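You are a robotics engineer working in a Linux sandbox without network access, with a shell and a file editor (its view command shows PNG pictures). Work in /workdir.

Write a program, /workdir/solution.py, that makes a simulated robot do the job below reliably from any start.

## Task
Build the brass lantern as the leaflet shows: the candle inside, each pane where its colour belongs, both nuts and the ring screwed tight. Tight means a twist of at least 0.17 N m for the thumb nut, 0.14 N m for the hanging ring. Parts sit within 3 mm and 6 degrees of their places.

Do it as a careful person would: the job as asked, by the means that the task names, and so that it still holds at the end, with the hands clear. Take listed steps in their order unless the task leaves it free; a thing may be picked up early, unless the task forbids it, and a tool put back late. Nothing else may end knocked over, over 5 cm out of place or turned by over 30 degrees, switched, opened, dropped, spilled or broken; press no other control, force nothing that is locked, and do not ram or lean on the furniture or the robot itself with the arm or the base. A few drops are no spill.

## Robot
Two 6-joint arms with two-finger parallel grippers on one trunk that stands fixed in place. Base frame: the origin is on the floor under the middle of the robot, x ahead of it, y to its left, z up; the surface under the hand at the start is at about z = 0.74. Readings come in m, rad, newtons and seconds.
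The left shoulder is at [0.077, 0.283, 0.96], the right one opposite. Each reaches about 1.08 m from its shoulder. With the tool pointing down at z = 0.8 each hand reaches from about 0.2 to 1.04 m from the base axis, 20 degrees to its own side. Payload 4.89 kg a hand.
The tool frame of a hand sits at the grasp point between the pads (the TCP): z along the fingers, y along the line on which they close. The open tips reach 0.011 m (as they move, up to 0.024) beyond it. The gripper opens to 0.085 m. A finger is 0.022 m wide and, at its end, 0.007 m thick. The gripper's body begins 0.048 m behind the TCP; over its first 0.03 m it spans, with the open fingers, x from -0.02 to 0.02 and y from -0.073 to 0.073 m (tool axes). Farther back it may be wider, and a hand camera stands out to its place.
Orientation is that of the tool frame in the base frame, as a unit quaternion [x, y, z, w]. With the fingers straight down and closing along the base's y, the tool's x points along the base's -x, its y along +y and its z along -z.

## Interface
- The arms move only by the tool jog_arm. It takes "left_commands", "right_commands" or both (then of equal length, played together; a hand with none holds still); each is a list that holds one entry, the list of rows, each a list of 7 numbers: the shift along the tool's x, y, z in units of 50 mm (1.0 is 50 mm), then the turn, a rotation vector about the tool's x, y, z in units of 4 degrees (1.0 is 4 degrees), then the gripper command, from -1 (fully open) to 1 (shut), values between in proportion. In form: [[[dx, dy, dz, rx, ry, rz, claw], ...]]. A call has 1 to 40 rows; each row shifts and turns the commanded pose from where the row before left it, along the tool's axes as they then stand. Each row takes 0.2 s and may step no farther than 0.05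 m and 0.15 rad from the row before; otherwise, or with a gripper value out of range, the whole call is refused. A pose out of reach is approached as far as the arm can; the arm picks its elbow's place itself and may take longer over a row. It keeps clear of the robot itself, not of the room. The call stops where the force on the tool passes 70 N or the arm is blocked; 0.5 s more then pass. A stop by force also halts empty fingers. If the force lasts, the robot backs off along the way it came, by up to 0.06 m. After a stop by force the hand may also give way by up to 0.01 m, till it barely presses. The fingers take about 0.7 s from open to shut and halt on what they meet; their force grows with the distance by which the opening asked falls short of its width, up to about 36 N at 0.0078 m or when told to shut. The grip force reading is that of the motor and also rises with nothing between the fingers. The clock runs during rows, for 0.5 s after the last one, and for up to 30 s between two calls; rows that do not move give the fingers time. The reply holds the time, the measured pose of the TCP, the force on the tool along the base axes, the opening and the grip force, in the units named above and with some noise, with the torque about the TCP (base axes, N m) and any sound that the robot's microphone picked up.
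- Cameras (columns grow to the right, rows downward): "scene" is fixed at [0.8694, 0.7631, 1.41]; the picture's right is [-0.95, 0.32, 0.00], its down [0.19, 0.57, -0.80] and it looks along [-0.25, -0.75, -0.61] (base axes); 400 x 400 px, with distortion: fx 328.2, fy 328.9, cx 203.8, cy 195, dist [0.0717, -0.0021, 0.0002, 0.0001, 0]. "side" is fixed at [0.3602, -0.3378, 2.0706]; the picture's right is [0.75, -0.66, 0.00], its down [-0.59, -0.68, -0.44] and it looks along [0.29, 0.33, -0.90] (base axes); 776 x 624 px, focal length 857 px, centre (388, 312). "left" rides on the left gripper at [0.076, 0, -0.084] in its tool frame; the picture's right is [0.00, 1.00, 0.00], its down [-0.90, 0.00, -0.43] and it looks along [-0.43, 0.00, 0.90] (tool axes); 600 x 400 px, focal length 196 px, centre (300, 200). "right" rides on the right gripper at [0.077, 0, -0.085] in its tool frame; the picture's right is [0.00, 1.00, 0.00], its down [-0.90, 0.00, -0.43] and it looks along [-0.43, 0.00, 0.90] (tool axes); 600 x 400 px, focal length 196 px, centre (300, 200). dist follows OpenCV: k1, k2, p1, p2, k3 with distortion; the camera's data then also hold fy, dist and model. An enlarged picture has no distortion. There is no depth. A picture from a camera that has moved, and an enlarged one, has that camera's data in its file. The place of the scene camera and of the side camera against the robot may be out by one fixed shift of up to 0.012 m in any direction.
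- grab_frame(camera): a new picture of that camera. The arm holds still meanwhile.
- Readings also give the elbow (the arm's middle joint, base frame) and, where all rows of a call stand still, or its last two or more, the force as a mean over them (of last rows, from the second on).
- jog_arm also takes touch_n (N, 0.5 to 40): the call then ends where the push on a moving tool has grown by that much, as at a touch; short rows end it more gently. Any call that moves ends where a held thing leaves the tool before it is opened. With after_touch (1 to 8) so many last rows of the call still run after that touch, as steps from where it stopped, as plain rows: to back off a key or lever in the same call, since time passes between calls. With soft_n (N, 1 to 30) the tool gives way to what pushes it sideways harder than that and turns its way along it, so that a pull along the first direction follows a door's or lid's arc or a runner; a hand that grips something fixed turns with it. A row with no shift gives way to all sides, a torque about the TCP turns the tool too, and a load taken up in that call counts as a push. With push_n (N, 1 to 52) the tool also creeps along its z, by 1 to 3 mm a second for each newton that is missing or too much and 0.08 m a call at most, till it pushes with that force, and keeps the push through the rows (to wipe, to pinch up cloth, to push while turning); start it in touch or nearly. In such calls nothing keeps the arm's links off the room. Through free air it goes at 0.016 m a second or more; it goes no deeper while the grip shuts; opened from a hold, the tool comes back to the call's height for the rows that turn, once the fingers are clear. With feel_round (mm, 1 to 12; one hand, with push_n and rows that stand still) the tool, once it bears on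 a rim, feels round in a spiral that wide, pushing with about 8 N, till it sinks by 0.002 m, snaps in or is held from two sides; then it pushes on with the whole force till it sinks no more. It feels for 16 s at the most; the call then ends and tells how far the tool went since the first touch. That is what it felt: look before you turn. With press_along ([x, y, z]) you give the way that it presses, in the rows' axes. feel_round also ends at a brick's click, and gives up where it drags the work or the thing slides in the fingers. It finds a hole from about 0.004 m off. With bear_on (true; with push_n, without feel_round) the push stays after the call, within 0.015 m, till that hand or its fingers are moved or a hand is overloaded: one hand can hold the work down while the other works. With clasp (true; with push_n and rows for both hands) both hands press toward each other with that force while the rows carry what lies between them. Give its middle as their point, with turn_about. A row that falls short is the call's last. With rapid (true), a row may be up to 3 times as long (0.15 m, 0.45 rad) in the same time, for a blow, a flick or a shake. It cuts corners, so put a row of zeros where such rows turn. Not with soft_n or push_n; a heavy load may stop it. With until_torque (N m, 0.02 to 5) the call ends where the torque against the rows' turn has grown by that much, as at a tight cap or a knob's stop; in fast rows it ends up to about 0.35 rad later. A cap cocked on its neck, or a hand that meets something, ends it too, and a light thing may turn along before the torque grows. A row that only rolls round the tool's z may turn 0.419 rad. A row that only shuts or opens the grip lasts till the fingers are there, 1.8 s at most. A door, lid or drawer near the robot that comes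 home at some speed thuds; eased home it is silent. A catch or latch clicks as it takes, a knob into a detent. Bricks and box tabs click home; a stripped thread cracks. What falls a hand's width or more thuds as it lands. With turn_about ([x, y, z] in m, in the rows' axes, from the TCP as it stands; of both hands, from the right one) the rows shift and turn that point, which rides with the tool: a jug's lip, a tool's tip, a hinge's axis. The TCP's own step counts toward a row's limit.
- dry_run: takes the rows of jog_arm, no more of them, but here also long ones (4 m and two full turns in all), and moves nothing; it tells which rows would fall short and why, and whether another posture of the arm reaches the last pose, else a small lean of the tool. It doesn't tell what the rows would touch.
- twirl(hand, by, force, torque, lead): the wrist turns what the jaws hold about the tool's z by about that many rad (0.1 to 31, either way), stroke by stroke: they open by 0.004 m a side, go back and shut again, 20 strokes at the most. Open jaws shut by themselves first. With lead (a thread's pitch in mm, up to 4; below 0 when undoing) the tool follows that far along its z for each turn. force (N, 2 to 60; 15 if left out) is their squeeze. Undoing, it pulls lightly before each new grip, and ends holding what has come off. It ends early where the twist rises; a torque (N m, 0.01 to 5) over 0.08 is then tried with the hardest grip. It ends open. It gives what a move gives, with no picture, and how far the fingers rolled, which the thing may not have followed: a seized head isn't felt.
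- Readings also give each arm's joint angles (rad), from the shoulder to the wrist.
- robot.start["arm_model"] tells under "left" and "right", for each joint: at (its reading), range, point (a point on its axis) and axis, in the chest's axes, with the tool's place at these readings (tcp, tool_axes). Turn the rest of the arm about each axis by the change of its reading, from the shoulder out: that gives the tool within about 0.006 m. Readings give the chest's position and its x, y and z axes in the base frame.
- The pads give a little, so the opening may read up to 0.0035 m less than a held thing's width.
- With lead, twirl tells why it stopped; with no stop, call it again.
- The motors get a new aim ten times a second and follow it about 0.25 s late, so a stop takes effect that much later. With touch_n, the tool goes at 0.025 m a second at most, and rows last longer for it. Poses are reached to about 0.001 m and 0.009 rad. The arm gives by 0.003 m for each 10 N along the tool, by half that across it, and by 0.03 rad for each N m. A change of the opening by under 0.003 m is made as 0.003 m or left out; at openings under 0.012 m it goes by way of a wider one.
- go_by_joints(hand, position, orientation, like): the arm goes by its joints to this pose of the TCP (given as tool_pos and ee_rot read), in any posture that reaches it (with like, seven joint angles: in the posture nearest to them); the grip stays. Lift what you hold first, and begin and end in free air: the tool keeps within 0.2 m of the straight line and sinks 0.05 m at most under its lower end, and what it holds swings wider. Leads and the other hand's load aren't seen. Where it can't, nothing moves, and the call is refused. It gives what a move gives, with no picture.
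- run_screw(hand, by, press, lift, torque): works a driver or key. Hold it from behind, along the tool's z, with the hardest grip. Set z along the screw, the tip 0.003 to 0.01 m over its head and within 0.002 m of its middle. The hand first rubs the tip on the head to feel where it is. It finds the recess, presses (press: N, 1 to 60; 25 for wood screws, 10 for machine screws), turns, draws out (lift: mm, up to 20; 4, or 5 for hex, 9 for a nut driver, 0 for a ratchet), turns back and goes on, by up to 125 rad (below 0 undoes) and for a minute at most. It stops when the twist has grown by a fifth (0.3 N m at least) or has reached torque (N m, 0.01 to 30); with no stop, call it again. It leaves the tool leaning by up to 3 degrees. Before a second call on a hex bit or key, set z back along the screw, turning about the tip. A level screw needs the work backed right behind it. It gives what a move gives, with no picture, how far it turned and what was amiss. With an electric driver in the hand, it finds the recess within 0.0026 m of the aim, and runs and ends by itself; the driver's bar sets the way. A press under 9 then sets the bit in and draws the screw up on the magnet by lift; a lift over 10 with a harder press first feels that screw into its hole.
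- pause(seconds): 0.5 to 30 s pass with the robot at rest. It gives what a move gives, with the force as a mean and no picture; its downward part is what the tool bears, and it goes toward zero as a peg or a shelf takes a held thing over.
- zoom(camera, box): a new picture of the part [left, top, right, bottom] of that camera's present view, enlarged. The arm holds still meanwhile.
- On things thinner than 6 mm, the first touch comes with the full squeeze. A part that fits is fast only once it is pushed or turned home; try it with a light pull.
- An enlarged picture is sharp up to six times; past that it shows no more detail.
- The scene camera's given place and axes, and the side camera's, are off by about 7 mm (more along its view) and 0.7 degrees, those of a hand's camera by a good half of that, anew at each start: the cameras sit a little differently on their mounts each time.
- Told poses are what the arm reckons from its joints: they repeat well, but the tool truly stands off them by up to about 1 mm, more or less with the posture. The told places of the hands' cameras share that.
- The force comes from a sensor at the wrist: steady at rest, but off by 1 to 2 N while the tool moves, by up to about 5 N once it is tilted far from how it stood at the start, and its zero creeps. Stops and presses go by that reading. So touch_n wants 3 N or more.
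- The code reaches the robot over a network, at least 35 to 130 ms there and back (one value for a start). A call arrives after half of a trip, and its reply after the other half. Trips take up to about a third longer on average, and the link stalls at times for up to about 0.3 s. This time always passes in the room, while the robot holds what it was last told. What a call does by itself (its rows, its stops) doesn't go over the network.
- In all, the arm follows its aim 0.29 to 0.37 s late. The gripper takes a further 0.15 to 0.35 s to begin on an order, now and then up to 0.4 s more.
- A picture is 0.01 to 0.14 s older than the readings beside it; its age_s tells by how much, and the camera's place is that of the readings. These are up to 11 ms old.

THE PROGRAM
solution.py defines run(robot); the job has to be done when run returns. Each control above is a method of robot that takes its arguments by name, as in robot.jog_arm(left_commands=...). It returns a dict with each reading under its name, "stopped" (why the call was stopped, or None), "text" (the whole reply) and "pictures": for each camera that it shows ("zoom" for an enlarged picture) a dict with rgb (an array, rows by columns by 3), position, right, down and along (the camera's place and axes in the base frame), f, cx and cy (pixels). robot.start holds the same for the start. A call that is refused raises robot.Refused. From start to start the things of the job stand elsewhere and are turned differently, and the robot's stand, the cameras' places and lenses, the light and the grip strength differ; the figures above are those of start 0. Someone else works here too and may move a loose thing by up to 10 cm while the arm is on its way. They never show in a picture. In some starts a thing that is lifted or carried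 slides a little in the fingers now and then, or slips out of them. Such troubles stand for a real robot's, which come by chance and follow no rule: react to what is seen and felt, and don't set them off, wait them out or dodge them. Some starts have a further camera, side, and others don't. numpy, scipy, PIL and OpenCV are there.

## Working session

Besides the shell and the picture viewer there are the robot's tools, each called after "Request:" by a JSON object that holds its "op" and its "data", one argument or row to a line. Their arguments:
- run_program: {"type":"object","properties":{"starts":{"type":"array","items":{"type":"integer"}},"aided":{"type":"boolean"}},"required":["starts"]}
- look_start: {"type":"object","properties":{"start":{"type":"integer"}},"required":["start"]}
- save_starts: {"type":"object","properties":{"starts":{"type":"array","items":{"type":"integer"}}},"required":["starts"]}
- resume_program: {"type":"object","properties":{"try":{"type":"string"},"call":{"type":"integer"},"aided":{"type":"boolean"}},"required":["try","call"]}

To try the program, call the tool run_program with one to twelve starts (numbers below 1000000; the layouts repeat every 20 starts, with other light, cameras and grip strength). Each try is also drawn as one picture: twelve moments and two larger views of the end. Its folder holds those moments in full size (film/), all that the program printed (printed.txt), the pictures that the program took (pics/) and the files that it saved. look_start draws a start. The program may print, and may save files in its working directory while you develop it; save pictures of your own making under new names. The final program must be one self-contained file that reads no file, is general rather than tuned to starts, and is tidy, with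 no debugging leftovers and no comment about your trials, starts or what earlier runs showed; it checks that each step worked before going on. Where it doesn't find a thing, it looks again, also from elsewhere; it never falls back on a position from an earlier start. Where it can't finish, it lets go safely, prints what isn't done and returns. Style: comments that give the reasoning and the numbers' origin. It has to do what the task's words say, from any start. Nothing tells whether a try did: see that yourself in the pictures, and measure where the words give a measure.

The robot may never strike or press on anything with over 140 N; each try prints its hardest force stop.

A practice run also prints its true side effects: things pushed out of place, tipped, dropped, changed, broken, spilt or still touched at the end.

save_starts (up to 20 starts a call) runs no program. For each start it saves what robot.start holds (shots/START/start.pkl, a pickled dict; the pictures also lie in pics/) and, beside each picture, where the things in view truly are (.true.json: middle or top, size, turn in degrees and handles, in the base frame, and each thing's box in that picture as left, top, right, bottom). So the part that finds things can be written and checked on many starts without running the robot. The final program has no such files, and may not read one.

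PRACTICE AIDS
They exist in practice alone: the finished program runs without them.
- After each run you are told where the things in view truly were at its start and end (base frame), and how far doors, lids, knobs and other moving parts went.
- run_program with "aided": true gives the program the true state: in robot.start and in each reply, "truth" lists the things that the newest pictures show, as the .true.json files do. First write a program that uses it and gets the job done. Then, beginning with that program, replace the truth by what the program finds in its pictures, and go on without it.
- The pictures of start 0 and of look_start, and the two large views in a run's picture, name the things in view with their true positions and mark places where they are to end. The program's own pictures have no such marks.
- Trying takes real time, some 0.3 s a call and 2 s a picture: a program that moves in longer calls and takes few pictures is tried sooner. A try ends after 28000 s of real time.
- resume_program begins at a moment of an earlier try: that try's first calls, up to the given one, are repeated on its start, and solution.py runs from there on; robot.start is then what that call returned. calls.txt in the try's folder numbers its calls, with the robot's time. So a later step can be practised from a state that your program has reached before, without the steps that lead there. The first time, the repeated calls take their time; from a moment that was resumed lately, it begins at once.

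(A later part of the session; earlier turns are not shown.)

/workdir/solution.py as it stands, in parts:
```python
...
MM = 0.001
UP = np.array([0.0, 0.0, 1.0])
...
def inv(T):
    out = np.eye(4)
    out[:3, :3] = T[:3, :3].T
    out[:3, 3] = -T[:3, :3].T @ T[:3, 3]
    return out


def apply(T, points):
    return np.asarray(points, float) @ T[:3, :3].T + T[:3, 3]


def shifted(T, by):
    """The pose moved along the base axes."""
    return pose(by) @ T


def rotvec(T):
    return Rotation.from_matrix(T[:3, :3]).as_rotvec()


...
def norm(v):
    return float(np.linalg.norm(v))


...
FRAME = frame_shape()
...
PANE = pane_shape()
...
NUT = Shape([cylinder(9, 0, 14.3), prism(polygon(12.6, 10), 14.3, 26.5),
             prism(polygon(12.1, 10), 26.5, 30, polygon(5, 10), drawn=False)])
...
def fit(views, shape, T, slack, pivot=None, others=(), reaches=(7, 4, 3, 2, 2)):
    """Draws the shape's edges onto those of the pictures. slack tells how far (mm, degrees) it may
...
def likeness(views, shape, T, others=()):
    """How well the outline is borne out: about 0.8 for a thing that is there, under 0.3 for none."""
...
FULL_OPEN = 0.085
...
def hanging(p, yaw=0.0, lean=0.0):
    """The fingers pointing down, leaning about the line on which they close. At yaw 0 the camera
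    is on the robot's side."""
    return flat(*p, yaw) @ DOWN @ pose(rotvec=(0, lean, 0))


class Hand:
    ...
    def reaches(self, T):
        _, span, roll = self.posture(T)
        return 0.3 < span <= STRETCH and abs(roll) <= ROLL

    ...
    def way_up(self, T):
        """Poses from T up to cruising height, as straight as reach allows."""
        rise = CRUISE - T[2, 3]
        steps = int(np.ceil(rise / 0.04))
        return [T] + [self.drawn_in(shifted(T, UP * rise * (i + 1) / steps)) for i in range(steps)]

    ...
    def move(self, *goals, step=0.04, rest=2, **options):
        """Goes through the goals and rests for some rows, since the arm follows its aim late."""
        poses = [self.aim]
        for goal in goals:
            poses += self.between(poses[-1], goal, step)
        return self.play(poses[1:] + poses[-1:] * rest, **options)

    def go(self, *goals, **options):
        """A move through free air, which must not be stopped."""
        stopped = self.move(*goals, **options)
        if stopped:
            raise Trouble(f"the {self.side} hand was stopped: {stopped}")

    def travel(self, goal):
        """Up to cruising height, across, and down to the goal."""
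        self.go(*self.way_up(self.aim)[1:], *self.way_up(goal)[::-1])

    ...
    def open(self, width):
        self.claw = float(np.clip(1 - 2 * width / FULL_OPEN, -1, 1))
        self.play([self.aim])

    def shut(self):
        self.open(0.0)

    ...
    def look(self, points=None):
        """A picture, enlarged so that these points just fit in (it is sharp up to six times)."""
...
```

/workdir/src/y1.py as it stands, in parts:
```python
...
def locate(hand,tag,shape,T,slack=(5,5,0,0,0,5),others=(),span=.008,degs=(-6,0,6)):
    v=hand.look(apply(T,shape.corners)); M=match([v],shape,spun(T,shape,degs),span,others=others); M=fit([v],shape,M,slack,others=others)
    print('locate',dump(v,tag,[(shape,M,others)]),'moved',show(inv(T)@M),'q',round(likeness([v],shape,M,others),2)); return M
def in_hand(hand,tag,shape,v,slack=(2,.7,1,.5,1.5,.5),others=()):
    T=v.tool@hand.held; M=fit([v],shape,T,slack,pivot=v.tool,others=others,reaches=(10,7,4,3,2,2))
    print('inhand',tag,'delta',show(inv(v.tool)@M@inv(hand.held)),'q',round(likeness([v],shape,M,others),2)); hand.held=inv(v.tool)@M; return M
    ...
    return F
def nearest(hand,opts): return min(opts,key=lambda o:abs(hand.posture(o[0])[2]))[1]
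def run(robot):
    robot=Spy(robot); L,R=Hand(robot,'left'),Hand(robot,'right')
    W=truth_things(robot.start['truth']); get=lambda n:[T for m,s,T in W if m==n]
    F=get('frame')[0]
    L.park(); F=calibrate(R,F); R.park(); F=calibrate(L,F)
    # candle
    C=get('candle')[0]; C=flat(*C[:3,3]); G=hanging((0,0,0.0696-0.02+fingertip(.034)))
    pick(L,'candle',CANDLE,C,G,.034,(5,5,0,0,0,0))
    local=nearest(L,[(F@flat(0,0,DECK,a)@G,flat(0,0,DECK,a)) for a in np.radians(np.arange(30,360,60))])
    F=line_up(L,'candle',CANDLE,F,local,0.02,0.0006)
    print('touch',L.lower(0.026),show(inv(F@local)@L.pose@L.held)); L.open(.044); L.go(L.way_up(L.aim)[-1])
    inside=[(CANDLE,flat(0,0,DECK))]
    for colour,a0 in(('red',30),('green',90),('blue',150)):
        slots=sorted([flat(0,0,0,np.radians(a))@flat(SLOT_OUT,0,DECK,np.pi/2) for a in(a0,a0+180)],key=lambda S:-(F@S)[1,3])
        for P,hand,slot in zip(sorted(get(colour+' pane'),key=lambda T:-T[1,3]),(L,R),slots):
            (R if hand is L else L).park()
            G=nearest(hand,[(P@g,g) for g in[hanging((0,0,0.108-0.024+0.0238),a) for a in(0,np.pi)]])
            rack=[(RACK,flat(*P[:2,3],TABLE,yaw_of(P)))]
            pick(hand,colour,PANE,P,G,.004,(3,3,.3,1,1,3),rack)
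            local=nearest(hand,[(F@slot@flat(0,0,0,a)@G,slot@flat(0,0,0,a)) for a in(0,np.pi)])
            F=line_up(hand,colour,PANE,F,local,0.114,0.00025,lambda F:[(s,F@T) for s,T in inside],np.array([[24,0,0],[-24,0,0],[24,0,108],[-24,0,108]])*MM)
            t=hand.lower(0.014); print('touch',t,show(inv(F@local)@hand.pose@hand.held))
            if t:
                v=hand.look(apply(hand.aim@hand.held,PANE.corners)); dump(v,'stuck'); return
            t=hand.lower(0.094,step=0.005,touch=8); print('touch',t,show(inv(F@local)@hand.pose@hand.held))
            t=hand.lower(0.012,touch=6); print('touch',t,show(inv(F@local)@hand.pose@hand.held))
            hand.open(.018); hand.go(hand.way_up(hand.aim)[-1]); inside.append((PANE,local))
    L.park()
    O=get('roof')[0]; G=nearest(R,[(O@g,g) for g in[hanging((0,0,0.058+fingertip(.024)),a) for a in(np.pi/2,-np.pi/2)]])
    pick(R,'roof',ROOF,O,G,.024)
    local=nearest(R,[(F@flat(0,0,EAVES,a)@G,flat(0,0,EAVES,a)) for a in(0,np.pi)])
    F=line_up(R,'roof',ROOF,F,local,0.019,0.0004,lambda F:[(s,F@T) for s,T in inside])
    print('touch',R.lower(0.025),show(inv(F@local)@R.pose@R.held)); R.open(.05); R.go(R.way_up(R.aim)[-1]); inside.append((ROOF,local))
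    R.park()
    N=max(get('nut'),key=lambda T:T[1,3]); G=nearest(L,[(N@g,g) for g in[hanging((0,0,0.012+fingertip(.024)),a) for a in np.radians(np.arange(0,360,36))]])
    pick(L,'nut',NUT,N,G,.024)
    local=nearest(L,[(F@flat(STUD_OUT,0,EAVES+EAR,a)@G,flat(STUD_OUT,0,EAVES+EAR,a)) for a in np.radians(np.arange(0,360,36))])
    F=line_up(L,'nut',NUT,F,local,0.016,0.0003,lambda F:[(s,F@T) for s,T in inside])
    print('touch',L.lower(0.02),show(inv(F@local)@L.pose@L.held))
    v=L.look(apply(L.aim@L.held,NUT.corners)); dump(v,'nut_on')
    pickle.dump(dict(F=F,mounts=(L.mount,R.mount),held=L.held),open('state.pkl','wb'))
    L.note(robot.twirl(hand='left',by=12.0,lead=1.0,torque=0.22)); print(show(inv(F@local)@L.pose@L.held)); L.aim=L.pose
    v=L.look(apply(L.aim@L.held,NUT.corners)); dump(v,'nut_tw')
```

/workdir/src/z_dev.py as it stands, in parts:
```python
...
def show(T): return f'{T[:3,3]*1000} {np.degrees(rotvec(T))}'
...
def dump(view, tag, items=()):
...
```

View /workdir/v/a.png

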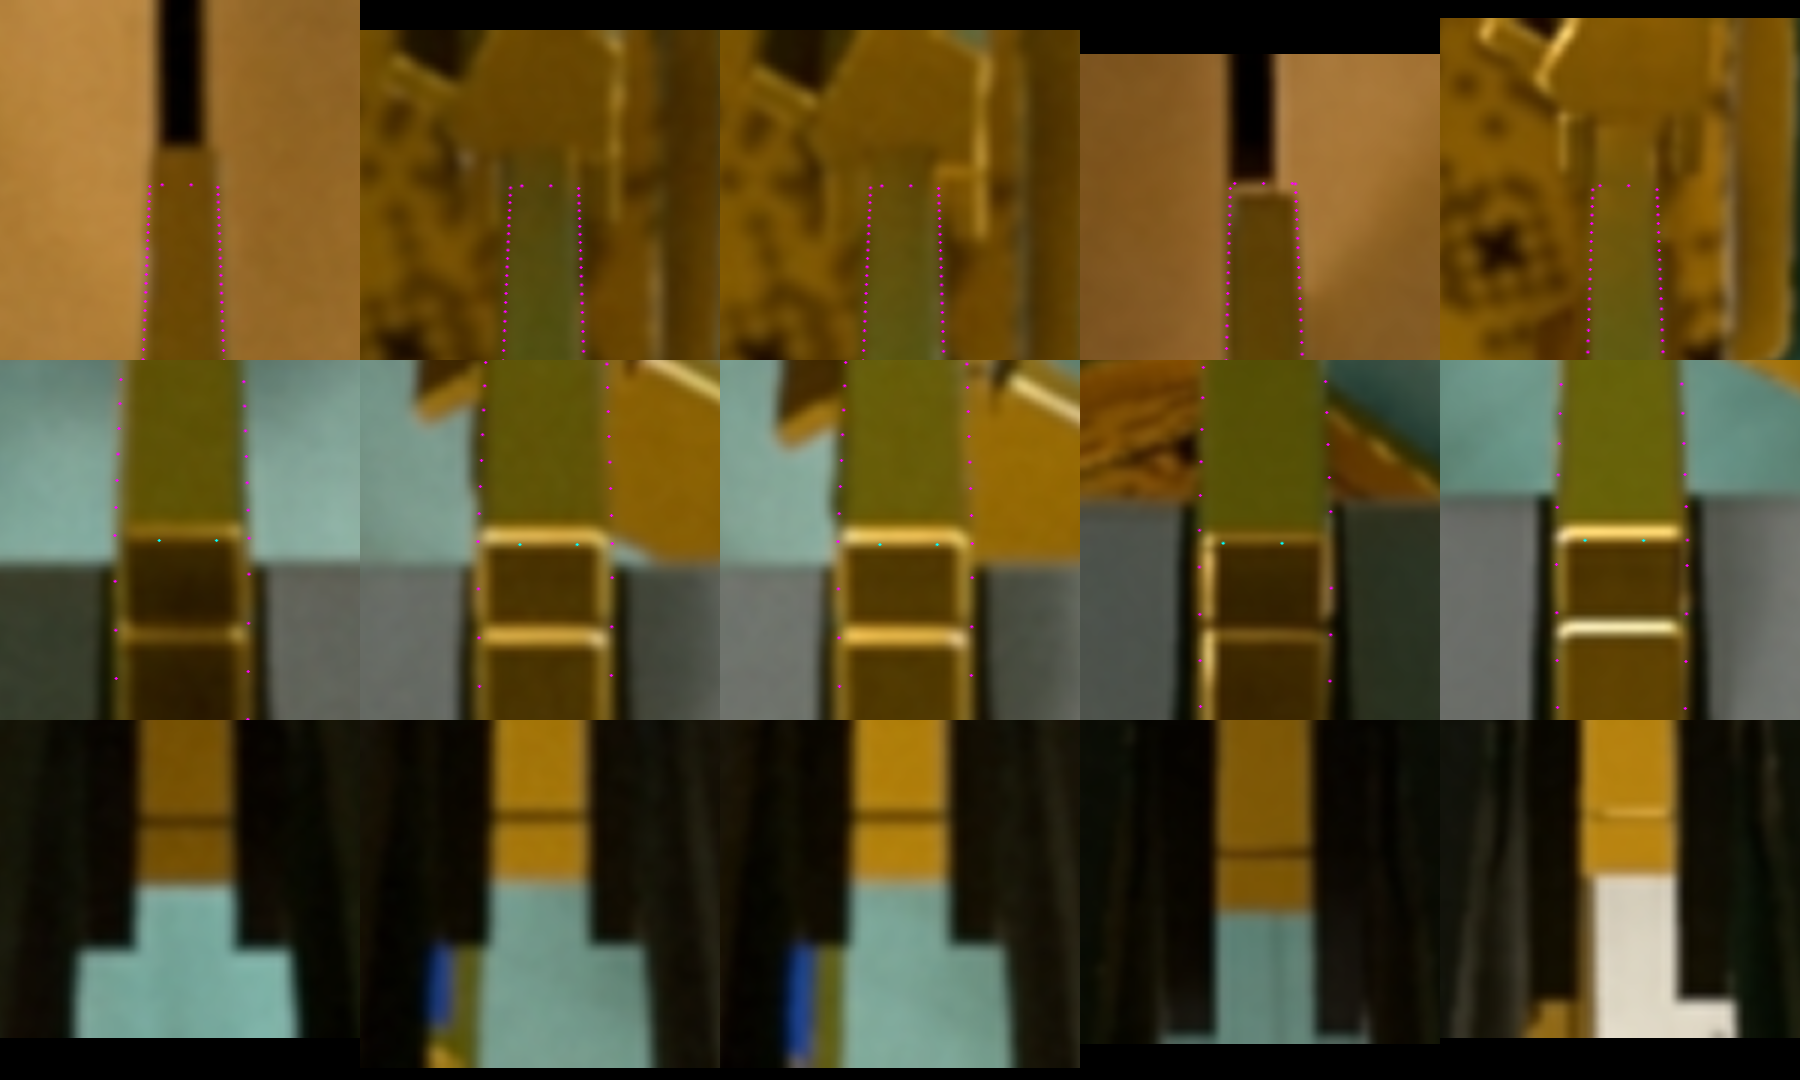

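```bash
cd /workdir; python3 - <<'E'
s=open('src/y1.py').read()
a=s.index("def in_hand"); b=s.index("def nearest")
s=s[:a]+'''def watch(hand,point,normal=None):
    opts=[]
    for b in np.radians(np.arange(60,136,5)):
        T=hanging((0,0,0),-hand.sign*(np.pi-b),np.radians(-40)); sight=T[:3,:3]@[-np.sin(.26),0,np.cos(.26)]
        T=shifted(T,point-0.36*sight-(T@hand.mount)[:3,3])
        if hand.reaches(T): opts.append((0.2*abs(b-1.8)-(abs(sight@normal) if normal is not None else 0),b,T))
    _,b,T=min(opts,key=lambda o:o[0]); print('watch',np.degrees(b),show(T))
    if hand.width<0.08: hand.open(FULL_OPEN)
    hand.travel(T)
def pick(hand,tag,shape,T,G,width,slack=(5,5,0,0,0,5),others=(),up=0.05):
  for attempt in range(3):
    hand.open(width+0.024)
    hand.travel(shifted(T@G,up*UP))
    T=locate(hand,tag,shape,T,slack,others)
    hand.go(shifted(T@G,0.03*UP),rest=0); print('touch',hand.move(T@G,step=0.005,touch_n=4))
    v=hand.look(apply(T,shape.corners)); dump(v,tag+'_open',[(shape,T,others)])
    hand.shut(); hand.held=inv(v.tool)@T; hand.held[1,3]=0
    if hand.move(shifted(hand.aim,0.03*UP),step=0.01,rest=0) or hand.move(hand.way_up(hand.aim)[-1]): print('SLIP'); continue
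    return
def line_up(hand,other,tag,shape,F,local,height,tol,others=lambda F:[],normal=None):
    watch(other,apply(shifted(F@local,height*UP),np.zeros(3)),normal)
    for k in range(4):
        goal=shifted(F@local,height*UP)@inv(hand.held)
        if k==0: hand.travel(goal)
        else: hand.go(shifted(goal,0.012*UP),goal,step=0.012)
        T=hand.aim@hand.held
        near=apply(F@local,[0,0,height])+np.array([[1,1,0],[1,-1,0],[-1,1,0],[-1,-1,0],[0,0,-1]])*.04
        v=hand.look(np.vstack([apply(T,shape.corners),near])); w=other.look(np.vstack([apply(T,shape.corners),apply(F,FRAME.corners)]))
        T=v.tool@hand.held
        oth=others(F)+[(shape,T)]; grip=[(v.gripper,v.tool)]
        F2=fit([v],FRAME,F,(2,2,0,0,0,1),others=oth); print('frame',show(inv(F)@F2),'q',round(likeness([v],FRAME,F2,oth),2)); F=F2
        Fw=fit([w],FRAME,F,(1,1,1,.1,.1,.2),others=oth+grip,reaches=(10,7,4,3,2,2)); print('watch',show(inv(F)@Fw),'q',round(likeness([w],FRAME,Fw,oth+grip),2)); w.tool=F@inv(Fw)@w.tool
        hid=others(F)+[(FRAME,F)]+grip
        M=fit([v,w],shape,T,(3,1,3,1,3,1),pivot=v.tool,others=hid,reaches=(12,7,4,3,2,2))
        print('inhand',tag,'delta',show(inv(v.tool)@M@inv(hand.held)),'q',round(likeness([v],shape,M,hid),2),round(likeness([w],shape,M,hid),2)); hand.held=inv(v.tool)@M
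        dump(v,tag+'_hover',[(shape,M,hid),(FRAME,F,oth)]); dump(w,tag+'_watch',[(shape,M,hid),(FRAME,F,oth+grip)])
        e=inv(shifted(F@local,height*UP))@M; print('ERROR',show(e))
        if norm(e[:2,3])<tol and norm(rotvec(e)[:2])<0.006: break
    return F
'''+s[b:]
s=s.replace("np.arange(30,360,60))])\n    F=line_up(L,'candle'","np.arange(0,360,60))])\n    F=line_up(L,R,'candle'")
s=s.replace("F=line_up(hand,colour,PANE,F,local,0.114,0.00025,lambda F:[(s,F@T) for s,T in inside],np.array([[24,0,0],[-24,0,0],[24,0,108],[-24,0,108]])*MM)","F=line_up(hand,R if hand is L else L,colour,PANE,F,local,0.114,0.00025,lambda F:[(s,F@T) for s,T in inside],(F@local)[:3,1])")
s=s.replace("line_up(R,'roof'","line_up(R,L,'roof'").replace("line_up(L,'nut'","line_up(L,R,'nut'")
s=s.replace("dump(v,'nut_on')","dump(v,'nut_on'); dump(R.look(apply(L.aim@L.held,NUT.corners)),'nut_on_w')").replace("dump(v,'nut_tw')","dump(v,'nut_tw'); dump(R.look(apply(L.aim@L.held,NUT.corners)),'nut_tw_w')")
open('src/y1.py','w').write(s)
E
cat src/[a-d]_*.py src/z_dev.py src/y1.py > solution.py; python3 -c "import solution"
```

```text
(no output)
```

Request:
{"op": "run_program", "data": {
  "starts": [12,13,15,1],
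  "aided": true
}}

```text
start 12: the program ran to its end; ended at 523 s after 262 calls; force stops 0; side effects: none; picture: runs/008_start12/film.png
truly, at the start (base frame, m): lantern frame middle [0.691, 0.047, 0.814], turned -88.0 degrees; green pane middle [0.793, 0.399, 0.802], turned -99.0 degrees; red pane middle [0.782, 0.325, 0.802], turned -99.0 degrees; blue pane middle [0.77, 0.251, 0.802], turned -99.0 degrees; red pane middle [0.693, -0.187, 0.802], turned -79.0 degrees; blue pane middle [0.707, -0.261, 0.802], turned -79.0 degrees; green pane middle [0.721, -0.335, 0.802], turned -79.0 degrees; pillar candle middle [0.568, 0.022, 0.776], turned 98.0 degrees; lantern roof middle [0.565, -0.214, 0.781], turned 94.0 degrees; thumb nut middle [0.68, 0.331, 0.755], turned -100.0 degrees; thumb nut middle [0.572, 0.144, 0.755], turned 101.0 degrees; hanging ring middle [0.738, -0.096, 0.748], turned 114.0 degrees; pane rack middle [0.707, -0.261, 0.753], turned -79.0 degrees; pane rack middle [0.782, 0.325, 0.753], turned -99.0 degrees
truly, at the end (base frame, m): lantern frame middle [0.691, 0.047, 0.814], turned -88.0 degrees; green pane middle [0.741, 0.049, 0.818], turned 92.0 degrees; red pane middle [0.664, 0.09, 0.818], turned -149.0 degrees; blue pane middle [0.715, 0.091, 0.818], turned 152.0 degrees; red pane middle [0.717, 0.005, 0.818], turned 32.0 degrees; blue pane middle [0.668, 0.003, 0.818], turned -28.0 degrees; green pane middle [0.641, 0.046, 0.818], turned 92.0 degrees; pillar candle middle [0.69, 0.047, 0.8], turned 70.0 degrees; lantern roof middle [0.692, 0.047, 0.915], turned 92.0 degrees; thumb nut middle [0.693, -0.033, 0.896], turned -83.0 degrees; thumb nut middle [0.572, 0.144, 0.755], turned 101.0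 degrees; hanging ring middle [0.738, -0.096, 0.748], turned 114.0 degrees; pane rack middle [0.707, -0.261, 0.753], turned -79.0 degrees; leaflet middle [0.984, -0.019, 0.873], turned -89.0 degrees; pane rack middle [0.782, 0.325, 0.753], turned -99.0 degrees
g_arm l 4  t=455.2 p=[680.3 331.5 805.7] F=[ 0.2 -0.8 -1. ] T=[ 0.09  0.04 -0.03] w=24.4 ff=37.4 q7=-0.075
    [242] jog_arm l 8  t=457.5 p=[ 680.5  331.1 1040.2] F=[-0.1 -0.1 -1.2] T=[-0.02 -0.02 -0.03] w=24.4 ff=38.2 q7=-0.073
watch 105.00000000000001 [ 648.79 -207.18 1085.82] [-88.27 115.03  32.13]
    [243] jog_arm r 1  t=459.1 p=[ 421.3 -520.7 1099.4] F=[ 0.4 -0.2 -0.3] T=[0.02 0.05 0.  ] w=84.8 ff=0.0 q7=-0.641
    [244] jog_arm r 17  t=463.2 p=[ 649.4 -207.1 1085.8] F=[-1.2 -0.2  0.2] T=[ 0.   -0.14 -0.09] w=84.8 ff=0.1 q7=-1.403
    [245] jog_arm l 15  t=467.0 p=[696.4 -32.7 929.2] F=[ 0.9 -0.3 -0.1] T=[ 0.01  0.13 -0.02] w=24.4 ff=38.1 q7=0.166
frame [ 0.37 -1.75 -0.  ] [ 0.    0.   -0.66] q 0.78
watch [-0.15 -0.56 -0.08] [-0.    0.    0.12] q 0.94
inhand nut delta [ 0.24 -0.24  0.33] [ 0.04 -0.82  0.07] q 0.74 0.53
ERROR [-1.49  2.33  0.48] [1.02 0.2  0.67]
    [248] jog_arm l 5  t=470.1 p=[694.3 -32.9 929. ] F=[-0.1 -0.6 -0.2] T=[ 0.07 -0.01  0.  ] w=24.4 ff=37.8 q7=0.159
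frame [ 0.11 -0.35 -0.  ] [-0.   -0.   -0.09] q 0.84
watch [-0.27 -0.18 -0.05] [-0.   0.   0.1] q 0.95
inhand nut delta [ 0.07 -0.08 -0.14] [-0.18 -0.    0.04] q 0.79 0.3
ERROR [-0.2   0.42  0.42] [-0.16  0.23  0.21]
    [251] jog_arm l 5  t=473.2 p=[694.3 -32.8 928.5] F=[ 0.9 -0.4 -1. ] T=[0.04 0.14 0.  ] w=24.4 ff=38.0 q7=0.15
frame [-0.03 -0.02 -0.  ] [ 0.    0.   -0.11] q 0.86
watch [-0.09 -0.22  0.04] [0.   0.   0.13] q 0.93
inhand nut delta [-0.34 -0.04  0.13] [-0.07  0.5   0.06] q 0.81 0.35
ERROR [-0.29  0.64 -0.6 ] [-0.66  0.15 -0.24]
    [254] jog_arm l 6  t=476.5 p=[693.6 -31.9 928.6] F=[ 0.5 -0.6 -1. ] T=[0.06 0.09 0.  ] w=24.4 ff=37.8 q7=0.157
frame [ 0.03  0.13 -0.  ] [ 0.    0.   -0.04] q 0.85
watch [-0.24 -0.28  0.04] [-0.    0.    0.13] q 0.94
inhand nut delta [-0.02  0.01 -0.12] [0.04 0.14 0.04] q 0.73 0.38
ERROR [-0.42  0.    0.02] [-0.24 -0.13  0.26]
    [257] jog_arm l 11 {'touch_n': 4.0} t=480.1 p=[693.7 -32.8 918.5] F=[-0.4 -0.5  0.5] T=[ 0.12 -0.03  0.01] w=24.4 ff=38.3 q7=0.159 STOP stopped in row 8 (left hand): the force on the tool changed by as much as was asked; the commanded pose now lies on the row's line, as far along as the tool got
touch True [0.3  0.86 5.66] [-0.33 -0.12  0.23]
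    [260] twirl l  {'hand': 'left', 'by': 12.0, 'lead': 1.0, 'torque': 0.22} t=523.1 p=[693.2 -32.8 916.6] F=[ 0.6  0.2 -0.2] T=[-0.02  0.1  -0.01] w=37.7 ff=0.0 q7=-2.41
       >> fingers rolled: 12.008
       >> strokes: 5
[ 0.6  -0.57  3.77] [  -0.21   -0.07 -147.01]

start 13: the program ran to its end; ended at 512 s after 259 calls; force stops 0; side effects: none; picture: runs/008_start13/film.png
truly, at the start (base frame, m): lantern frame middle [0.61, 0.029, 0.814], turned 18.0 degrees; green pane middle [0.634, 0.333, 0.802], turned -91.0 degrees; red pane middle [0.633, 0.258, 0.802], turned -91.0 degrees; blue pane middle [0.632, 0.183, 0.802], turned -91.0 degrees; red pane middle [0.708, -0.149, 0.802], turned -87.0 degrees; blue pane middle [0.712, -0.224, 0.802], turned -87.0 degrees; green pane middle [0.716, -0.299, 0.802], turned -87.0 degrees; pillar candle middle [0.538, 0.22, 0.776], turned 96.0 degrees; lantern roof middle [0.506, -0.388, 0.781], turned 37.0 degrees; thumb nut middle [0.503, 0.294, 0.755], turned -167.0 degrees; thumb nut middle [0.807, 0.267, 0.755], turned 87.0 degrees; hanging ring middle [0.446, -0.003, 0.748], turned 37.0 degrees; pane rack middle [0.633, 0.258, 0.753], turned -91.0 degrees; pane rack middle [0.712, -0.224, 0.753], turned -87.0 degrees
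truly, at the end (base frame, m): lantern frame middle [0.61, 0.029, 0.814], turned 18.0 degrees; green pane middle [0.594, 0.076, 0.818], turned -162.0 degrees; red pane middle [0.643, 0.066, 0.818], turned -42.0 degrees; blue pane middle [0.561, 0.039, 0.818], turned -102.0 degrees; red pane middle [0.575, -0.009, 0.818], turned 138.0 degrees; blue pane middle [0.658, 0.018, 0.818], turned -103.0 degrees; green pane middle [0.626, -0.019, 0.818], turned 18.0 degrees; pillar candle middle [0.609, 0.029, 0.8], turned 54.0 degrees; lantern roof middle [0.609, 0.028, 0.915], turned -162.0 degrees; thumb nut middle [0.686, 0.054, 0.896], turned -148.0 degrees; thumb nut middle [0.807, 0.267, 0.755], turned 87.0 degrees; hanging ring middle [0.446, -0.003, 0.748], turned 37.0 degrees; leaflet middle [0.9, -0.038, 0.873], turned -80.0 degrees; pane rack middle [0.633, 0.258, 0.753], turned -91.0 degrees; pane rack middle [0.714, -0.224, 0.753], turned -84.0 degrees
60.4  207.  1091.9] F=[-0.1  0.3 -0.5] T=[-0.07 -0.04  0.  ] w=48.4 ff=0.0 q7=-1.436
    [238] jog_arm l 24  t=442.9 p=[502.2 294.3 825.9] F=[ 0.1  0.1 -0.2] T=[-0.04  0.   -0.01] w=48.4 ff=0.1 q7=0.211
locate 081_nut moved [-0.59 -0.13 -0.  ] [ -0.     0.   -17.75] q 0.9
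    [240] jog_arm l 3  t=444.5 p=[503.6 294.3 805.1] F=[0.  0.1 0.1] T=[-0.03  0.    0.  ] w=48.4 ff=0.0 q7=-0.106
    [241] jog_arm l 9 {'touch_n': 4} t=447.1 p=[503.8 294.6 774.8] F=[-0.2 -0.1  0.1] T=[-0.01 -0.03  0.  ] w=48.4 ff=0.2 q7=-0.106
touch None
    [243] jog_arm l 1  t=449.2 p=[503.7 294.6 774.8] F=[-0.3 -0.1  0.1] T=[ 0.   -0.02  0.  ] w=24.8 ff=33.0 q7=-0.106
    [244] jog_arm l 4  t=450.8 p=[503.6 294.5 805. ] F=[ 0.4  0.  -1. ] T=[-0.01  0.06 -0.02] w=24.8 ff=32.3 q7=-0.106
    [245] jog_arm l 8  t=453.1 p=[ 502.8  294.4 1040.5] F=[ 0.4 -0.3 -0.7] T=[ 0.02  0.04 -0.03] w=24.8 ff=33.4 q7=-0.106
watch 105.00000000000001 [ 636.31 -113.47 1080.3 ] [-88.27 115.03  32.13]
    [246] jog_arm r 1  t=454.6 p=[ 418.7 -519.1 1101.5] F=[-0.3 -0.4  0.2] T=[ 0.05 -0.04 -0.01] w=84.8 ff=0.1 q7=-0.634
    [247] jog_arm r 17  t=458.8 p=[ 635.9 -112.9 1080.3] F=[-0.4  0.5  0.3] T=[-0.19  0.   -0.03] w=84.8 ff=0.0 q7=-1.183
    [248] jog_arm l 13  t=462.1 p=[683.7  53.2 928.4] F=[ 0.4  0.7 -0.5] T=[-0.11  0.05  0.  ] w=24.8 ff=32.2 q7=0.023
frame [-0.08 -0.11  0.  ] [ 0.   -0.   -0.04] q 0.0
watch [-0.28  1.35  0.89] [ 0.02  0.03 -0.01] q 0.89
inhand nut delta [-0.45 -0.02  0.17] [-0.07 -0.15  0.03] q 0.73 0.22
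ERROR [ 0.44 -0.12  0.32] [-0.26  0.29 -0.15]
    [251] jog_arm l 5  t=465.2 p=[684.2  52.9 928.5] F=[ 0.5  0.  -0.5] T=[-0.02  0.05  0.  ] w=24.8 ff=32.5 q7=0.021
frame [-0.03 -0.01  0.  ] [ 0. -0. -0.] q 0.0
watch [-0.2   1.33  0.88] [ 0.02  0.04 -0.02] q 0.88
inhand nut delta [-0.02 -0.03  0.02] [-0.06  0.05 -0.06] q 0.77 0.29
ERROR [-0.09  0.24 -0.04] [ 0.08 -0.09 -0.09]
    [254] jog_arm l 11 {'touch_n': 4.0} t=468.7 p=[685.5  52.9 921.5] F=[2.  1.6 0.8] T=[ 0.   -0.07 -0.01] w=24.8 ff=32.5 q7=0.021 STOP stopped in row 7 (left hand): the force on the tool changed by as much as was asked; the commanded pose now lies on the row's line, as far along as the tool got
touch True [-0.98 -0.06  9.06] [ 0.02  0.15 -0.18]
    [257] twirl l  {'hand': 'left', 'by': 12.0, 'lead': 1.0, 'torque': 0.22} t=511.4 p=[685.7  53.2 920.2] F=[ 0.2  0.2 -0.2] T=[-0.04  0.02  0.  ] w=36.7 ff=0.0 q7=-2.543
       >> fingers rolled: 12.008
       >> strokes: 5
[-0.8  -0.93  7.76] [   0.     -0.49 -147.4 ]

start 15: the program ran to its end; ended at 500 s after 250 calls; force stops 0; side effects: none; picture: runs/008_start15/film.png
truly, at the start (base frame, m): lantern frame middle [0.593, 0.124, 0.814], turned -85.0 degrees; green pane middle [0.739, 0.393, 0.802], turned -94.0 degrees; red pane middle [0.734, 0.319, 0.802], turned -94.0 degrees; blue pane middle [0.728, 0.244, 0.802], turned -94.0 degrees; red pane middle [0.734, -0.075, 0.802], turned -78.0 degrees; blue pane middle [0.749, -0.149, 0.802], turned -78.0 degrees; green pane middle [0.765, -0.222, 0.802], turned -78.0 degrees; pillar candle middle [0.767, 0.069, 0.776], turned 164.0 degrees; lantern roof middle [0.561, -0.276, 0.781], turned 173.0 degrees; thumb nut middle [0.611, 0.305, 0.755], turned 51.0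 degrees; thumb nut middle [0.595, 0.252, 0.755], turned 99.0 degrees; hanging ring middle [0.587, -0.041, 0.748], turned -43.0 degrees; pane rack middle [0.749, -0.149, 0.753], turned -78.0 degrees; pane rack middle [0.734, 0.319, 0.753], turned -94.0 degrees
truly, at the end (base frame, m): lantern frame middle [0.593, 0.124, 0.814], turned -85.0 degrees; green pane middle [0.643, 0.128, 0.818], turned 95.0 degrees; red pane middle [0.565, 0.165, 0.818], turned -145.0 degrees; blue pane middle [0.615, 0.169, 0.818], turned 155.0 degrees; red pane middle [0.622, 0.082, 0.818], turned -145.0 degrees; blue pane middle [0.572, 0.079, 0.818], turned -25.0 degrees; green pane middle [0.544, 0.12, 0.818], turned 94.0 degrees; pillar candle middle [0.593, 0.124, 0.8], turned 139.0 degrees; lantern roof middle [0.594, 0.124, 0.915], turned 94.0 degrees; thumb nut middle [0.6, 0.044, 0.896], turned 72.0 degrees; thumb nut middle [0.595, 0.252, 0.755], turned 99.0 degrees; hanging ring middle [0.587, -0.041, 0.748], turned -43.0 degrees; pane rack middle [0.749, -0.149, 0.753], turned -78.0 degrees; pane rack middle [0.734, 0.319, 0.753], turned -94.0 degrees; leaflet middle [0.968, 0.111, 0.873], turned -98.0 degrees
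=-0.066
    [229] jog_arm l 4  t=433.0 p=[612.5 305.5 805.1] F=[ 1.4 -0.4 -1.7] T=[ 0.04  0.2  -0.01] w=24.8 ff=44.4 q7=-0.066
    [230] jog_arm l 8  t=435.3 p=[ 611.5  305.4 1039.8] F=[ 1.  -0.1 -1.1] T=[ 0.03  0.16 -0.01] w=24.8 ff=43.4 q7=-0.066
watch 105.00000000000001 [ 552.52 -130.17 1084.25] [-88.27 115.03  32.13]
    [231] jog_arm r 1  t=436.9 p=[ 417.  -518.5 1100.8] F=[0.3 0.1 0.1] T=[-0.02  0.05 -0.01] w=84.9 ff=0.0 q7=-0.639
    [232] jog_arm r 17  t=441.0 p=[ 550.9 -129.2 1084.8] F=[1.4 0.6 1.3] T=[-0.18  0.18  0.08] w=84.9 ff=0.0 q7=-1.21
    [233] jog_arm l 12  t=444.1 p=[599.8  43.  928.2] F=[ 1.1 -1.  -0.7] T=[0.14 0.16 0.  ] w=24.8 ff=43.4 q7=0.169
frame [-0.95  0.42  0.  ] [0.   0.   0.01] q 0.87
watch [ 0.01 -0.34 -0.04] [-0.    0.    0.05] q 0.93
inhand nut delta [ 0.19 -0.06 -0.04] [ 0.01 -0.39  0.03] q 0.76 0.39
ERROR [-0.9  -1.32 -0.41] [-0.48 -0.54 -0.13]
    [236] jog_arm l 6  t=447.4 p=[600.1  44.7 928.7] F=[ 1.2 -0.6 -0.9] T=[0.08 0.15 0.  ] w=24.8 ff=43.9 q7=0.168
frame [0.08 0.18 0.  ] [0.   0.   0.11] q 0.84
watch [-0.09 -0.55 -0.05] [-0.01  0.01  0.04] q 0.94
inhand nut delta [-0.12 -0.05  0.17] [-0.11  0.    0.12] q 0.77 0.61
ERROR [-0.12  0.55  0.29] [ 0.09  0.   -0.34]
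    [239] jog_arm l 5  t=450.5 p=[600.6  44.  928.4] F=[ 0.9 -0.9 -0.6] T=[0.14 0.14 0.02] w=24.8 ff=43.8 q7=0.176
frame [0.03 0.33 0.  ] [ 0.    0.   -0.03] q 0.87
watch [-0.12 -0.9  -0.02] [-0.01  0.01  0.03] q 0.94
inhand nut delta [-0.12 -0.01  0.1 ] [-0.05  0.09  0.07] q 0.81 0.5
ERROR [-0.51 -0.4   0.07] [0.21 0.05 0.11]
    [242] jog_arm l 5  t=453.6 p=[601.   45.1 927.8] F=[ 0.7 -0.7 -0.7] T=[0.09 0.13 0.01] w=24.8 ff=43.9 q7=0.175
frame [ 0.2  -0.37 -0.  ] [ 0.    0.   -0.12] q 0.86
watch [-0.17 -0.53  0.14] [-0.01  0.01  0.06] q 0.92
inhand nut delta [ 0.19 -0.05 -0.25] [-0.06 -0.12  0.07] q 0.73 0.58
ERROR [ 0.82  0.5  -0.59] [ 0.18 -0.08  0.15]
    [245] jog_arm l 11 {'touch_n': 4.0} t=457.0 p=[600.9  44.2 917.9] F=[ 1.  -1.5 -0.3] T=[0.12 0.15 0.  ] w=24.8 ff=44.1 q7=0.175 STOP stopped in row 7 (left hand): the force on the tool changed by as much as was asked; the commanded pose now lies on the row's line, as far along as the tool got
touch True [0.1  0.08 5.47] [ 0.22 -0.18  0.16]
    [248] twirl l  {'hand': 'left', 'by': 12.0, 'lead': 1.0, 'torque': 0.22} t=499.5 p=[600.5  44.4 915.6] F=[ 1.1 -0.9 -0.5] T=[0.11 0.16 0.  ] w=37.3 ff=0.1 q7=-2.393
       >> fingers rolled: 12.008
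       >> strokes: 5
[0.31 0.62 3.17] [  -0.26    0.74 -147.16]

start 1: the program ran to its end; ended at 525 s after 253 calls; force stops 0; side effects: none; picture: runs/008_start1/film.png
truly, at the start (base frame, m): lantern frame middle [0.689, 0.058, 0.814], turned 4.0 degrees; green pane middle [0.754, 0.342, 0.802], turned -69.0 degrees; red pane middle [0.781, 0.272, 0.802], turned -69.0 degrees; blue pane middle [0.808, 0.202, 0.802], turned -69.0 degrees; red pane middle [0.783, -0.107, 0.802], turned -73.0 degrees; blue pane middle [0.805, -0.178, 0.802], turned -73.0 degrees; green pane middle [0.827, -0.25, 0.802], turned -73.0 degrees; pillar candle middle [0.538, 0.215, 0.776], turned 173.0 degrees; lantern roof middle [0.632, -0.198, 0.781], turned 179.0 degrees; thumb nut middle [0.609, 0.207, 0.755], turned 0.0 degrees; thumb nut middle [0.655, 0.407, 0.755], turned -156.0 degrees; hanging ring middle [0.639, -0.097, 0.748], turned 99.0 degrees; pane rack middle [0.781, 0.272, 0.753], turned -69.0 degrees; pane rack middle [0.805, -0.178, 0.753], turned -73.0 degrees
truly, at the end (base frame, m): lantern frame middle [0.689, 0.058, 0.814], turned 4.0 degrees; green pane middle [0.685, 0.108, 0.818], turned 5.0 degrees; red pane middle [0.731, 0.086, 0.818], turned -55.0 degrees; blue pane middle [0.644, 0.08, 0.818], turned 65.0 degrees; red pane middle [0.648, 0.03, 0.818], turned -56.0 degrees; blue pane middle [0.735, 0.037, 0.818], turned 64.0 degrees; green pane middle [0.693, 0.008, 0.818], turned 5.0 degrees; pillar candle middle [0.689, 0.058, 0.8], turned 172.0 degrees; lantern roof middle [0.69, 0.058, 0.915], turned -175.0 degrees; thumb nut middle [0.609, 0.207, 0.755], turned 0.0 degrees; thumb nut middle [0.769, 0.065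, 0.896], turned 166.0 degrees; hanging ring middle [0.639, -0.097, 0.748], turned 99.0 degrees; leaflet middle [1.019, 0.063, 0.873], turned -88.0 degrees; pane rack middle [0.781, 0.272, 0.753], turned -69.0 degrees; pane rack middle [0.805, -0.178, 0.753], turned -73.0 degrees
1.7 q7=0.476
    [232] jog_arm l 4  t=446.1 p=[655.2 406.7 805.1] F=[-0.3  1.1 -1.6] T=[-0.18 -0.03 -0.03] w=24.8 ff=22.3 q7=0.476
    [233] jog_arm l 8  t=448.5 p=[ 654.3  406.6 1039.2] F=[-0.1  0.1 -1.3] T=[-0.01  0.   -0.02] w=24.8 ff=22.4 q7=0.476
watch 105.00000000000001 [ 721.78 -107.83 1086.15] [-88.27 115.03  32.13]
    [234] jog_arm r 1  t=450.0 p=[ 419.6 -520.1 1098.4] F=[-0.2  0.1  0.4] T=[-0.02 -0.05 -0.02] w=85.3 ff=0.1 q7=-0.639
    [235] jog_arm r 17  t=454.2 p=[ 722.2 -108.2 1085.2] F=[-0.8  0.4  0.7] T=[-0.12 -0.11 -0.11] w=85.3 ff=0.0 q7=-1.183
    [236] jog_arm l 15  t=458.0 p=[769.1  64.9 928.6] F=[-0.3  0.4 -1.1] T=[-0.07 -0.05 -0.01] w=24.8 ff=21.4 q7=-0.25
frame [0. 0. 0.] [0. 0. 0.] q 0.0
watch [-0.16 -0.35 -0.29] [ 0.   -0.01  0.05] q 0.8
inhand nut delta [-0.37 -0.2  -0.98] [ 0.08 -0.15 -0.21] q 0.7 0.56
ERROR [0.45 0.68 0.32] [-0.06  0.25  0.21]
    [239] jog_arm l 5  t=461.0 p=[770.   64.8 928.1] F=[-0.6  0.8 -0.6] T=[-0.12 -0.07  0.01] w=24.8 ff=21.6 q7=-0.258
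frame [0.4  0.53 0.  ] [-0.    0.    0.18] q 0.0
watch [-0.59 -0.81 -0.37] [-0.    0.   -0.03] q 0.79
inhand nut delta [ 0.17  0.   -0.2 ] [ 0.02 -0.06 -0.28] q 0.77 0.61
ERROR [0.26 0.89 0.23] [ 0.12 -0.28 -0.22]
    [242] jog_arm l 5  t=464.5 p=[770.8  65.4 927.6] F=[-0.4  0.5 -0.6] T=[-0.09 -0.06  0.  ] w=24.8 ff=21.5 q7=-0.251
frame [0.07 0.09 0.  ] [-0.    0.    0.03] q 0.0
watch [-0.67 -0.84 -0.49] [-0.    0.   -0.04] q 0.83
inhand nut delta [-0.11 -0.01  0.13] [-0.01  0.09 -0.21] q 0.69 0.61
ERROR [-0.66  0.05 -0.39] [-0.05  0.31  0.46]
    [245] jog_arm l 6  t=468.1 p=[770.2  66.3 928.6] F=[ 0.1  0.5 -0.2] T=[-0.08  0.03  0.  ] w=24.8 ff=22.1 q7=-0.26
frame [-0.   -0.01  0.  ] [ 0. -0. -0.] q 0.0
watch [-0.66 -0.84 -0.51] [-0.    0.   -0.04] q 0.81
inhand nut delta [-0.16  0.02  0.19] [ 0.07  0.02 -0.23] q 0.73 0.43
ERROR [0.35 0.1  0.43] [ 0.17 -0.38  0.18]
    [248] jog_arm l 11 {'touch_n': 4.0} t=471.6 p=[770.   65.3 921.6] F=[-1.2  0.1 -0.4] T=[-0.14 -0.07  0.01] w=24.8 ff=21.6 q7=-0.26 STOP stopped in row 7 (left hand): the force on the tool changed by as much as was asked; the commanded pose now lies on the row's line, as far along as the tool got
touch True [-0.51  1.22  9.42] [ 0.24 -0.34  0.15]
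    [251] twirl l  {'hand': 'left', 'by': 12.0, 'lead': 1.0, 'torque': 0.22} t=524.1 p=[769.4  64.5 921.1] F=[-0.5  0.4 -0.3] T=[-0.08 -0.06 -0.02] w=36.7 ff=0.1 q7=0.309
       >> fingers rolled: 12.008
       >> strokes: 6
[-0.15  1.55  8.92] [-0.29 -0.69 32.52]
```

```bash
cd /workdir; for s in 12 13; do echo == $s; grep -E "ERROR|touch True|SLIP|heard|STOP|^locate" runs/008_start$s/printed.txt | grep -v "force on the tool changed" | cut -c1-150; done
```

```text
== 12
locate 007_candle moved [ 0.19  0.12 -0.  ] [-0. -0.  0.] q 0.94
ERROR [ 0.7  -0.19  0.2 ] [-0.03 -0.68 -0.07]
ERROR [-0.49 -0.08  0.17] [ 0.03  0.24 -0.04]
touch True [ 0.32 -0.39  0.77] [ 0.1   0.32 -0.09]
locate 013_red moved [-0.35  0.17  0.01] [ 0.33 -0.   -0.79] q 0.87
ERROR [-1.04 -0.22 -2.  ] [-0.47  0.4   0.15]
ERROR [0.12 0.14 0.33] [ 0.34 -0.14  0.14]
ERROR [ 0.3   0.59 -0.34] [ 0.22 -0.07  0.02]
ERROR [ 0.45 -0.75  0.11] [-0.46 -0.03 -0.39]
touch True [-0.29 -0.38  0.18] [-0.49  0.2  -0.34]
locate 023_red moved [ 1.03  0.57 -0.03] [-0.06  0.08 -0.09] q 0.89
ERROR [-1.73  0.2   1.63] [ 0.2  -0.21 -0.52]
ERROR [0.11 0.34 0.14] [ 0.16 -0.3  -0.07]
ERROR [ 0.14 -0.7  -0.1 ] [-0.31  0.17 -0.  ]
ERROR [-0.3   0.17 -0.16] [ 0.08  0.03 -0.02]
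touch True [-0.46  0.49  0.56] [ 0.1  -0.04  0.04]
locate 033_green moved [-0.76  0.1   0.03] [-0.04 -0.05  0.1 ] q 0.88
ERROR [-0.03 -2.93  1.48] [-0.08  0.08  0.84]
ERROR [-0.5   0.2  -0.01] [ 0.02  0.14 -0.47]
ERROR [-0.42  0.51  0.44] [ 0.06  0.01 -0.19]
ERROR [ 0.23 -0.26 -0.32] [-0.18 -0.05 -0.22]
touch True [-0.62 -0.51  0.97] [-0.06 -0.15 -0.36]
locate 043_green moved [ 0.29  0.72 -0.03] [0.02 0.03 0.66] q 0.94
ERROR [ 0.51  1.46 -1.26] [ 0.22 -0.54 -0.39]
ERROR [ 0.76 -0.08  0.11] [ 0.02 -0.21  0.03]
ERROR [-0.58 -0.35 -0.11] [ 0.13  0.17 -0.05]
ERROR [0.15 0.67 0.17] [ 0.23  0.06 -0.09]
touch True [ 0.27 -0.11  5.03] [-0.11 -0.26 -0.  ]
locate 053_blue moved [-0.37  0.27 -0.  ] [-0.04 -0.09 -0.1 ] q 0.9
ERROR [-0.   -1.19  1.45] [-0.09  0.01  0.67]
ERROR [ 0.22 -0.17  0.6 ] [-0.02  0.01  0.18]
ERROR [-0.31  0.03 -0.44] [ 0.01  0.03 -0.37]
ERROR [-0.26  0.24  0.36] [0.1  0.04 0.1 ]
touch True [-1.33  0.58  0.61] [-0.08  0.07  0.05]
locate 063_blue moved [ 0.68  0.71 -0.03] [ 0.    0.01 -0.03] q 0.94
ERROR [-1.71  0.55  0.95] [ 0.32 -0.11 -0.73]
ERROR [-0.45 -0.37  0.11] [-0.27  0.03 -0.21]
ERROR [-0.7  -0.33  0.16] [-0.15  0.01  0.16]
ERROR [0.5  0.73 0.14] [ 0.32  0.05 -0.19]
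touch True [-0.5   0.22  0.57] [ 0.2   0.15 -0.32]
locate 073_roof moved [-0.42 -0.3   0.  ] [-0.   -0.    0.31] q 0.97
ERROR [-0.07 -1.32 -2.55] [-0.56 -0.12 -2.22]
ERROR [-0.98 -0.07 -0.62] [-0.06  0.16  0.13]
ERROR [0.33 1.44 0.03] [ 0.11 -0.26 -0.3 ]
ERROR [-0.8   0.78  0.31] [-0.11  0.16 -0.3 ]
touch True [-0.87  1.18  0.47] [-0.04  0.09 -0.39]
locate 083_nut moved [-0.41  0.54  0.  ] [-0.    0.   -7.91] q 0.7
ERROR [-1.49  2.33  0.48] [1.02 0.2  0.67]
ERROR [-0.2   0.42  0.42] [-0.16  0.23  0.21]
ERROR [-0.29  0.64 -0.6 ] [-0.66  0.15 -0.24]
ERROR [-0.42  0.    0.02] [-0.24 -0.13  0.26]
touch True [0.3  0.86 5.66] [-0.33 -0.12  0.23]
== 13
locate 007_candle moved [1.09 0.02 0.  ] [ 0.  0. -0.] q 0.93
ERROR [-0.14  0.94  0.18] [-0.   -0.15  0.38]
ERROR [ 0.31 -0.24  0.01] [ 0.02 -0.14 -0.12]
touch True [-0.46 -0.56  0.64] [-0.08 -0.24 -0.12]
locate 013_red moved [ 0.02  0.41 -0.01] [-0.01  0.06  0.65] q 0.89
ERROR [0.88 0.73 0.45] [0.22 0.08 0.  ]
ERROR [-0.57 -0.97 -0.19] [-0.39  0.27 -0.01]
ERROR [-0.06  0.76  0.16] [0.19 0.11 0.02]
ERROR [0.87 0.16 0.37] [ 0.06 -0.18 -0.09]
touch True [ 1.07 -0.23  0.9 ] [-0.02 -0.16 -0.1 ]
locate 023_red moved [-0.81 -1.26 -0.  ] [-0.12  0.16 -0.23] q 0.92
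    [71] jog_arm r 6  t=136.0 p=[ 707.2 -147.9  902.6] F=[-0.1  0.  -0.4] T=[-0.01  0.    0.  ] w=0.0 ff=24.5 q7=-1.408 STOP stopped in row 1 (right h
SLIP
locate 025_red moved [-0.12 -2.27 -0.01] [-0.19 -0.01  5.02] q 0.66
ERROR [-0.53 -0.79 -0.04] [ 0.04 -0.18  0.71]
ERROR [ 0.38 -0.28  0.24] [-0.17 -0.02 -0.18]
ERROR [-0.61  0.02  0.13] [-0.19 -0.04 -0.13]
ERROR [-0.19  0.72  0.32] [0.41 0.29 0.29]
touch True [-0.32 -0.07  1.03] [0.45 0.25 0.29]
locate 035_green moved [-0.39  0.59  0.02] [ 0.12 -0.08  0.2 ] q 0.92
ERROR [ 1.25 -0.52  0.81] [-0.3   0.16 -0.1 ]
ERROR [-0.4  -0.98 -0.37] [-0.38  0.07 -0.04]
ERROR [0.24 0.32 0.37] [ 0.25 -0.21  0.05]
ERROR [ 0.03  0.42 -0.2 ] [0.12 0.23 0.14]
touch True [-0.2   0.23  1.05] [0.02 0.15 0.12]
locate 045_green moved [ 0.07  5.66 -0.01] [ 0.01 -0.05  3.39] q 0.92
ERROR [0.59 0.12 2.06] [ 0.01 -0.19  0.45]
ERROR [-1.06 -0.47  0.2 ] [-0.17  0.41  0.2 ]
ERROR [ 0.52  0.06 -0.14] [ 0.08  0.02 -0.02]
ERROR [-0.31 -0.72  0.04] [-0.2   0.02 -0.47]
touch True [ 0.95 -0.44  0.67] [-0.29  0.14 -0.47]
locate 055_blue moved [-2.92  0.57 -0.02] [ 0.02 -0.19  1.04] q 0.87
ERROR [ 2.57 -0.88  1.3 ] [ 0.07 -0.65 -0.21]
ERROR [-1.34 -0.08 -0.89] [-0.32  0.83 -0.23]
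ERROR [ 1.05 -0.46  0.63] [ 0.12 -0.59  0.49]
ERROR [0.06 1.29 0.08] [0.25 0.1  0.2 ]
touch True [-0.44  0.63  1.51] [0.29 0.09 0.21]
locate 065_blue moved [-0.99  1.08  0.  ] [0.29 0.1  2.07] q 0.93
ERROR [-0.7   0.06 -0.46] [ 0.16 -0.31  0.67]
ERROR [-0.35  0.1   0.59] [ 0.25 -0.04  0.13]
ERROR [ 0.71  0.05 -0.24] [ 0.05 -0.32  0.63]
ERROR [ 0.19  0.35 -0.7 ] [ 0.13 -0.12 -0.32]
touch True [-0.78  0.34  0.92] [ 0.25 -0.18 -0.24]
locate 075_roof moved [-0.5   0.27 -0.  ] [ 0.    0.   -0.44] q 0.98
ERROR [-0.06 -1.99 -3.84] [0.29 0.16 2.59]
ERROR [ 0.18 -0.18 -0.65] [-0.23  0.07  0.06]
touch True [ 0.33 -0.36  0.19] [-0.15  0.07  0.07]
locate 081_nut moved [-0.59 -0.13 -0.  ] [ -0.     0.   -17.75] q 0.9
ERROR [ 0.44 -0.12  0.32] [-0.26  0.29 -0.15]
ERROR [-0.09  0.24 -0.04] [ 0.08 -0.09 -0.09]
touch True [-0.98 -0.06  9.06] [ 0.02  0.15 -0.18]
```

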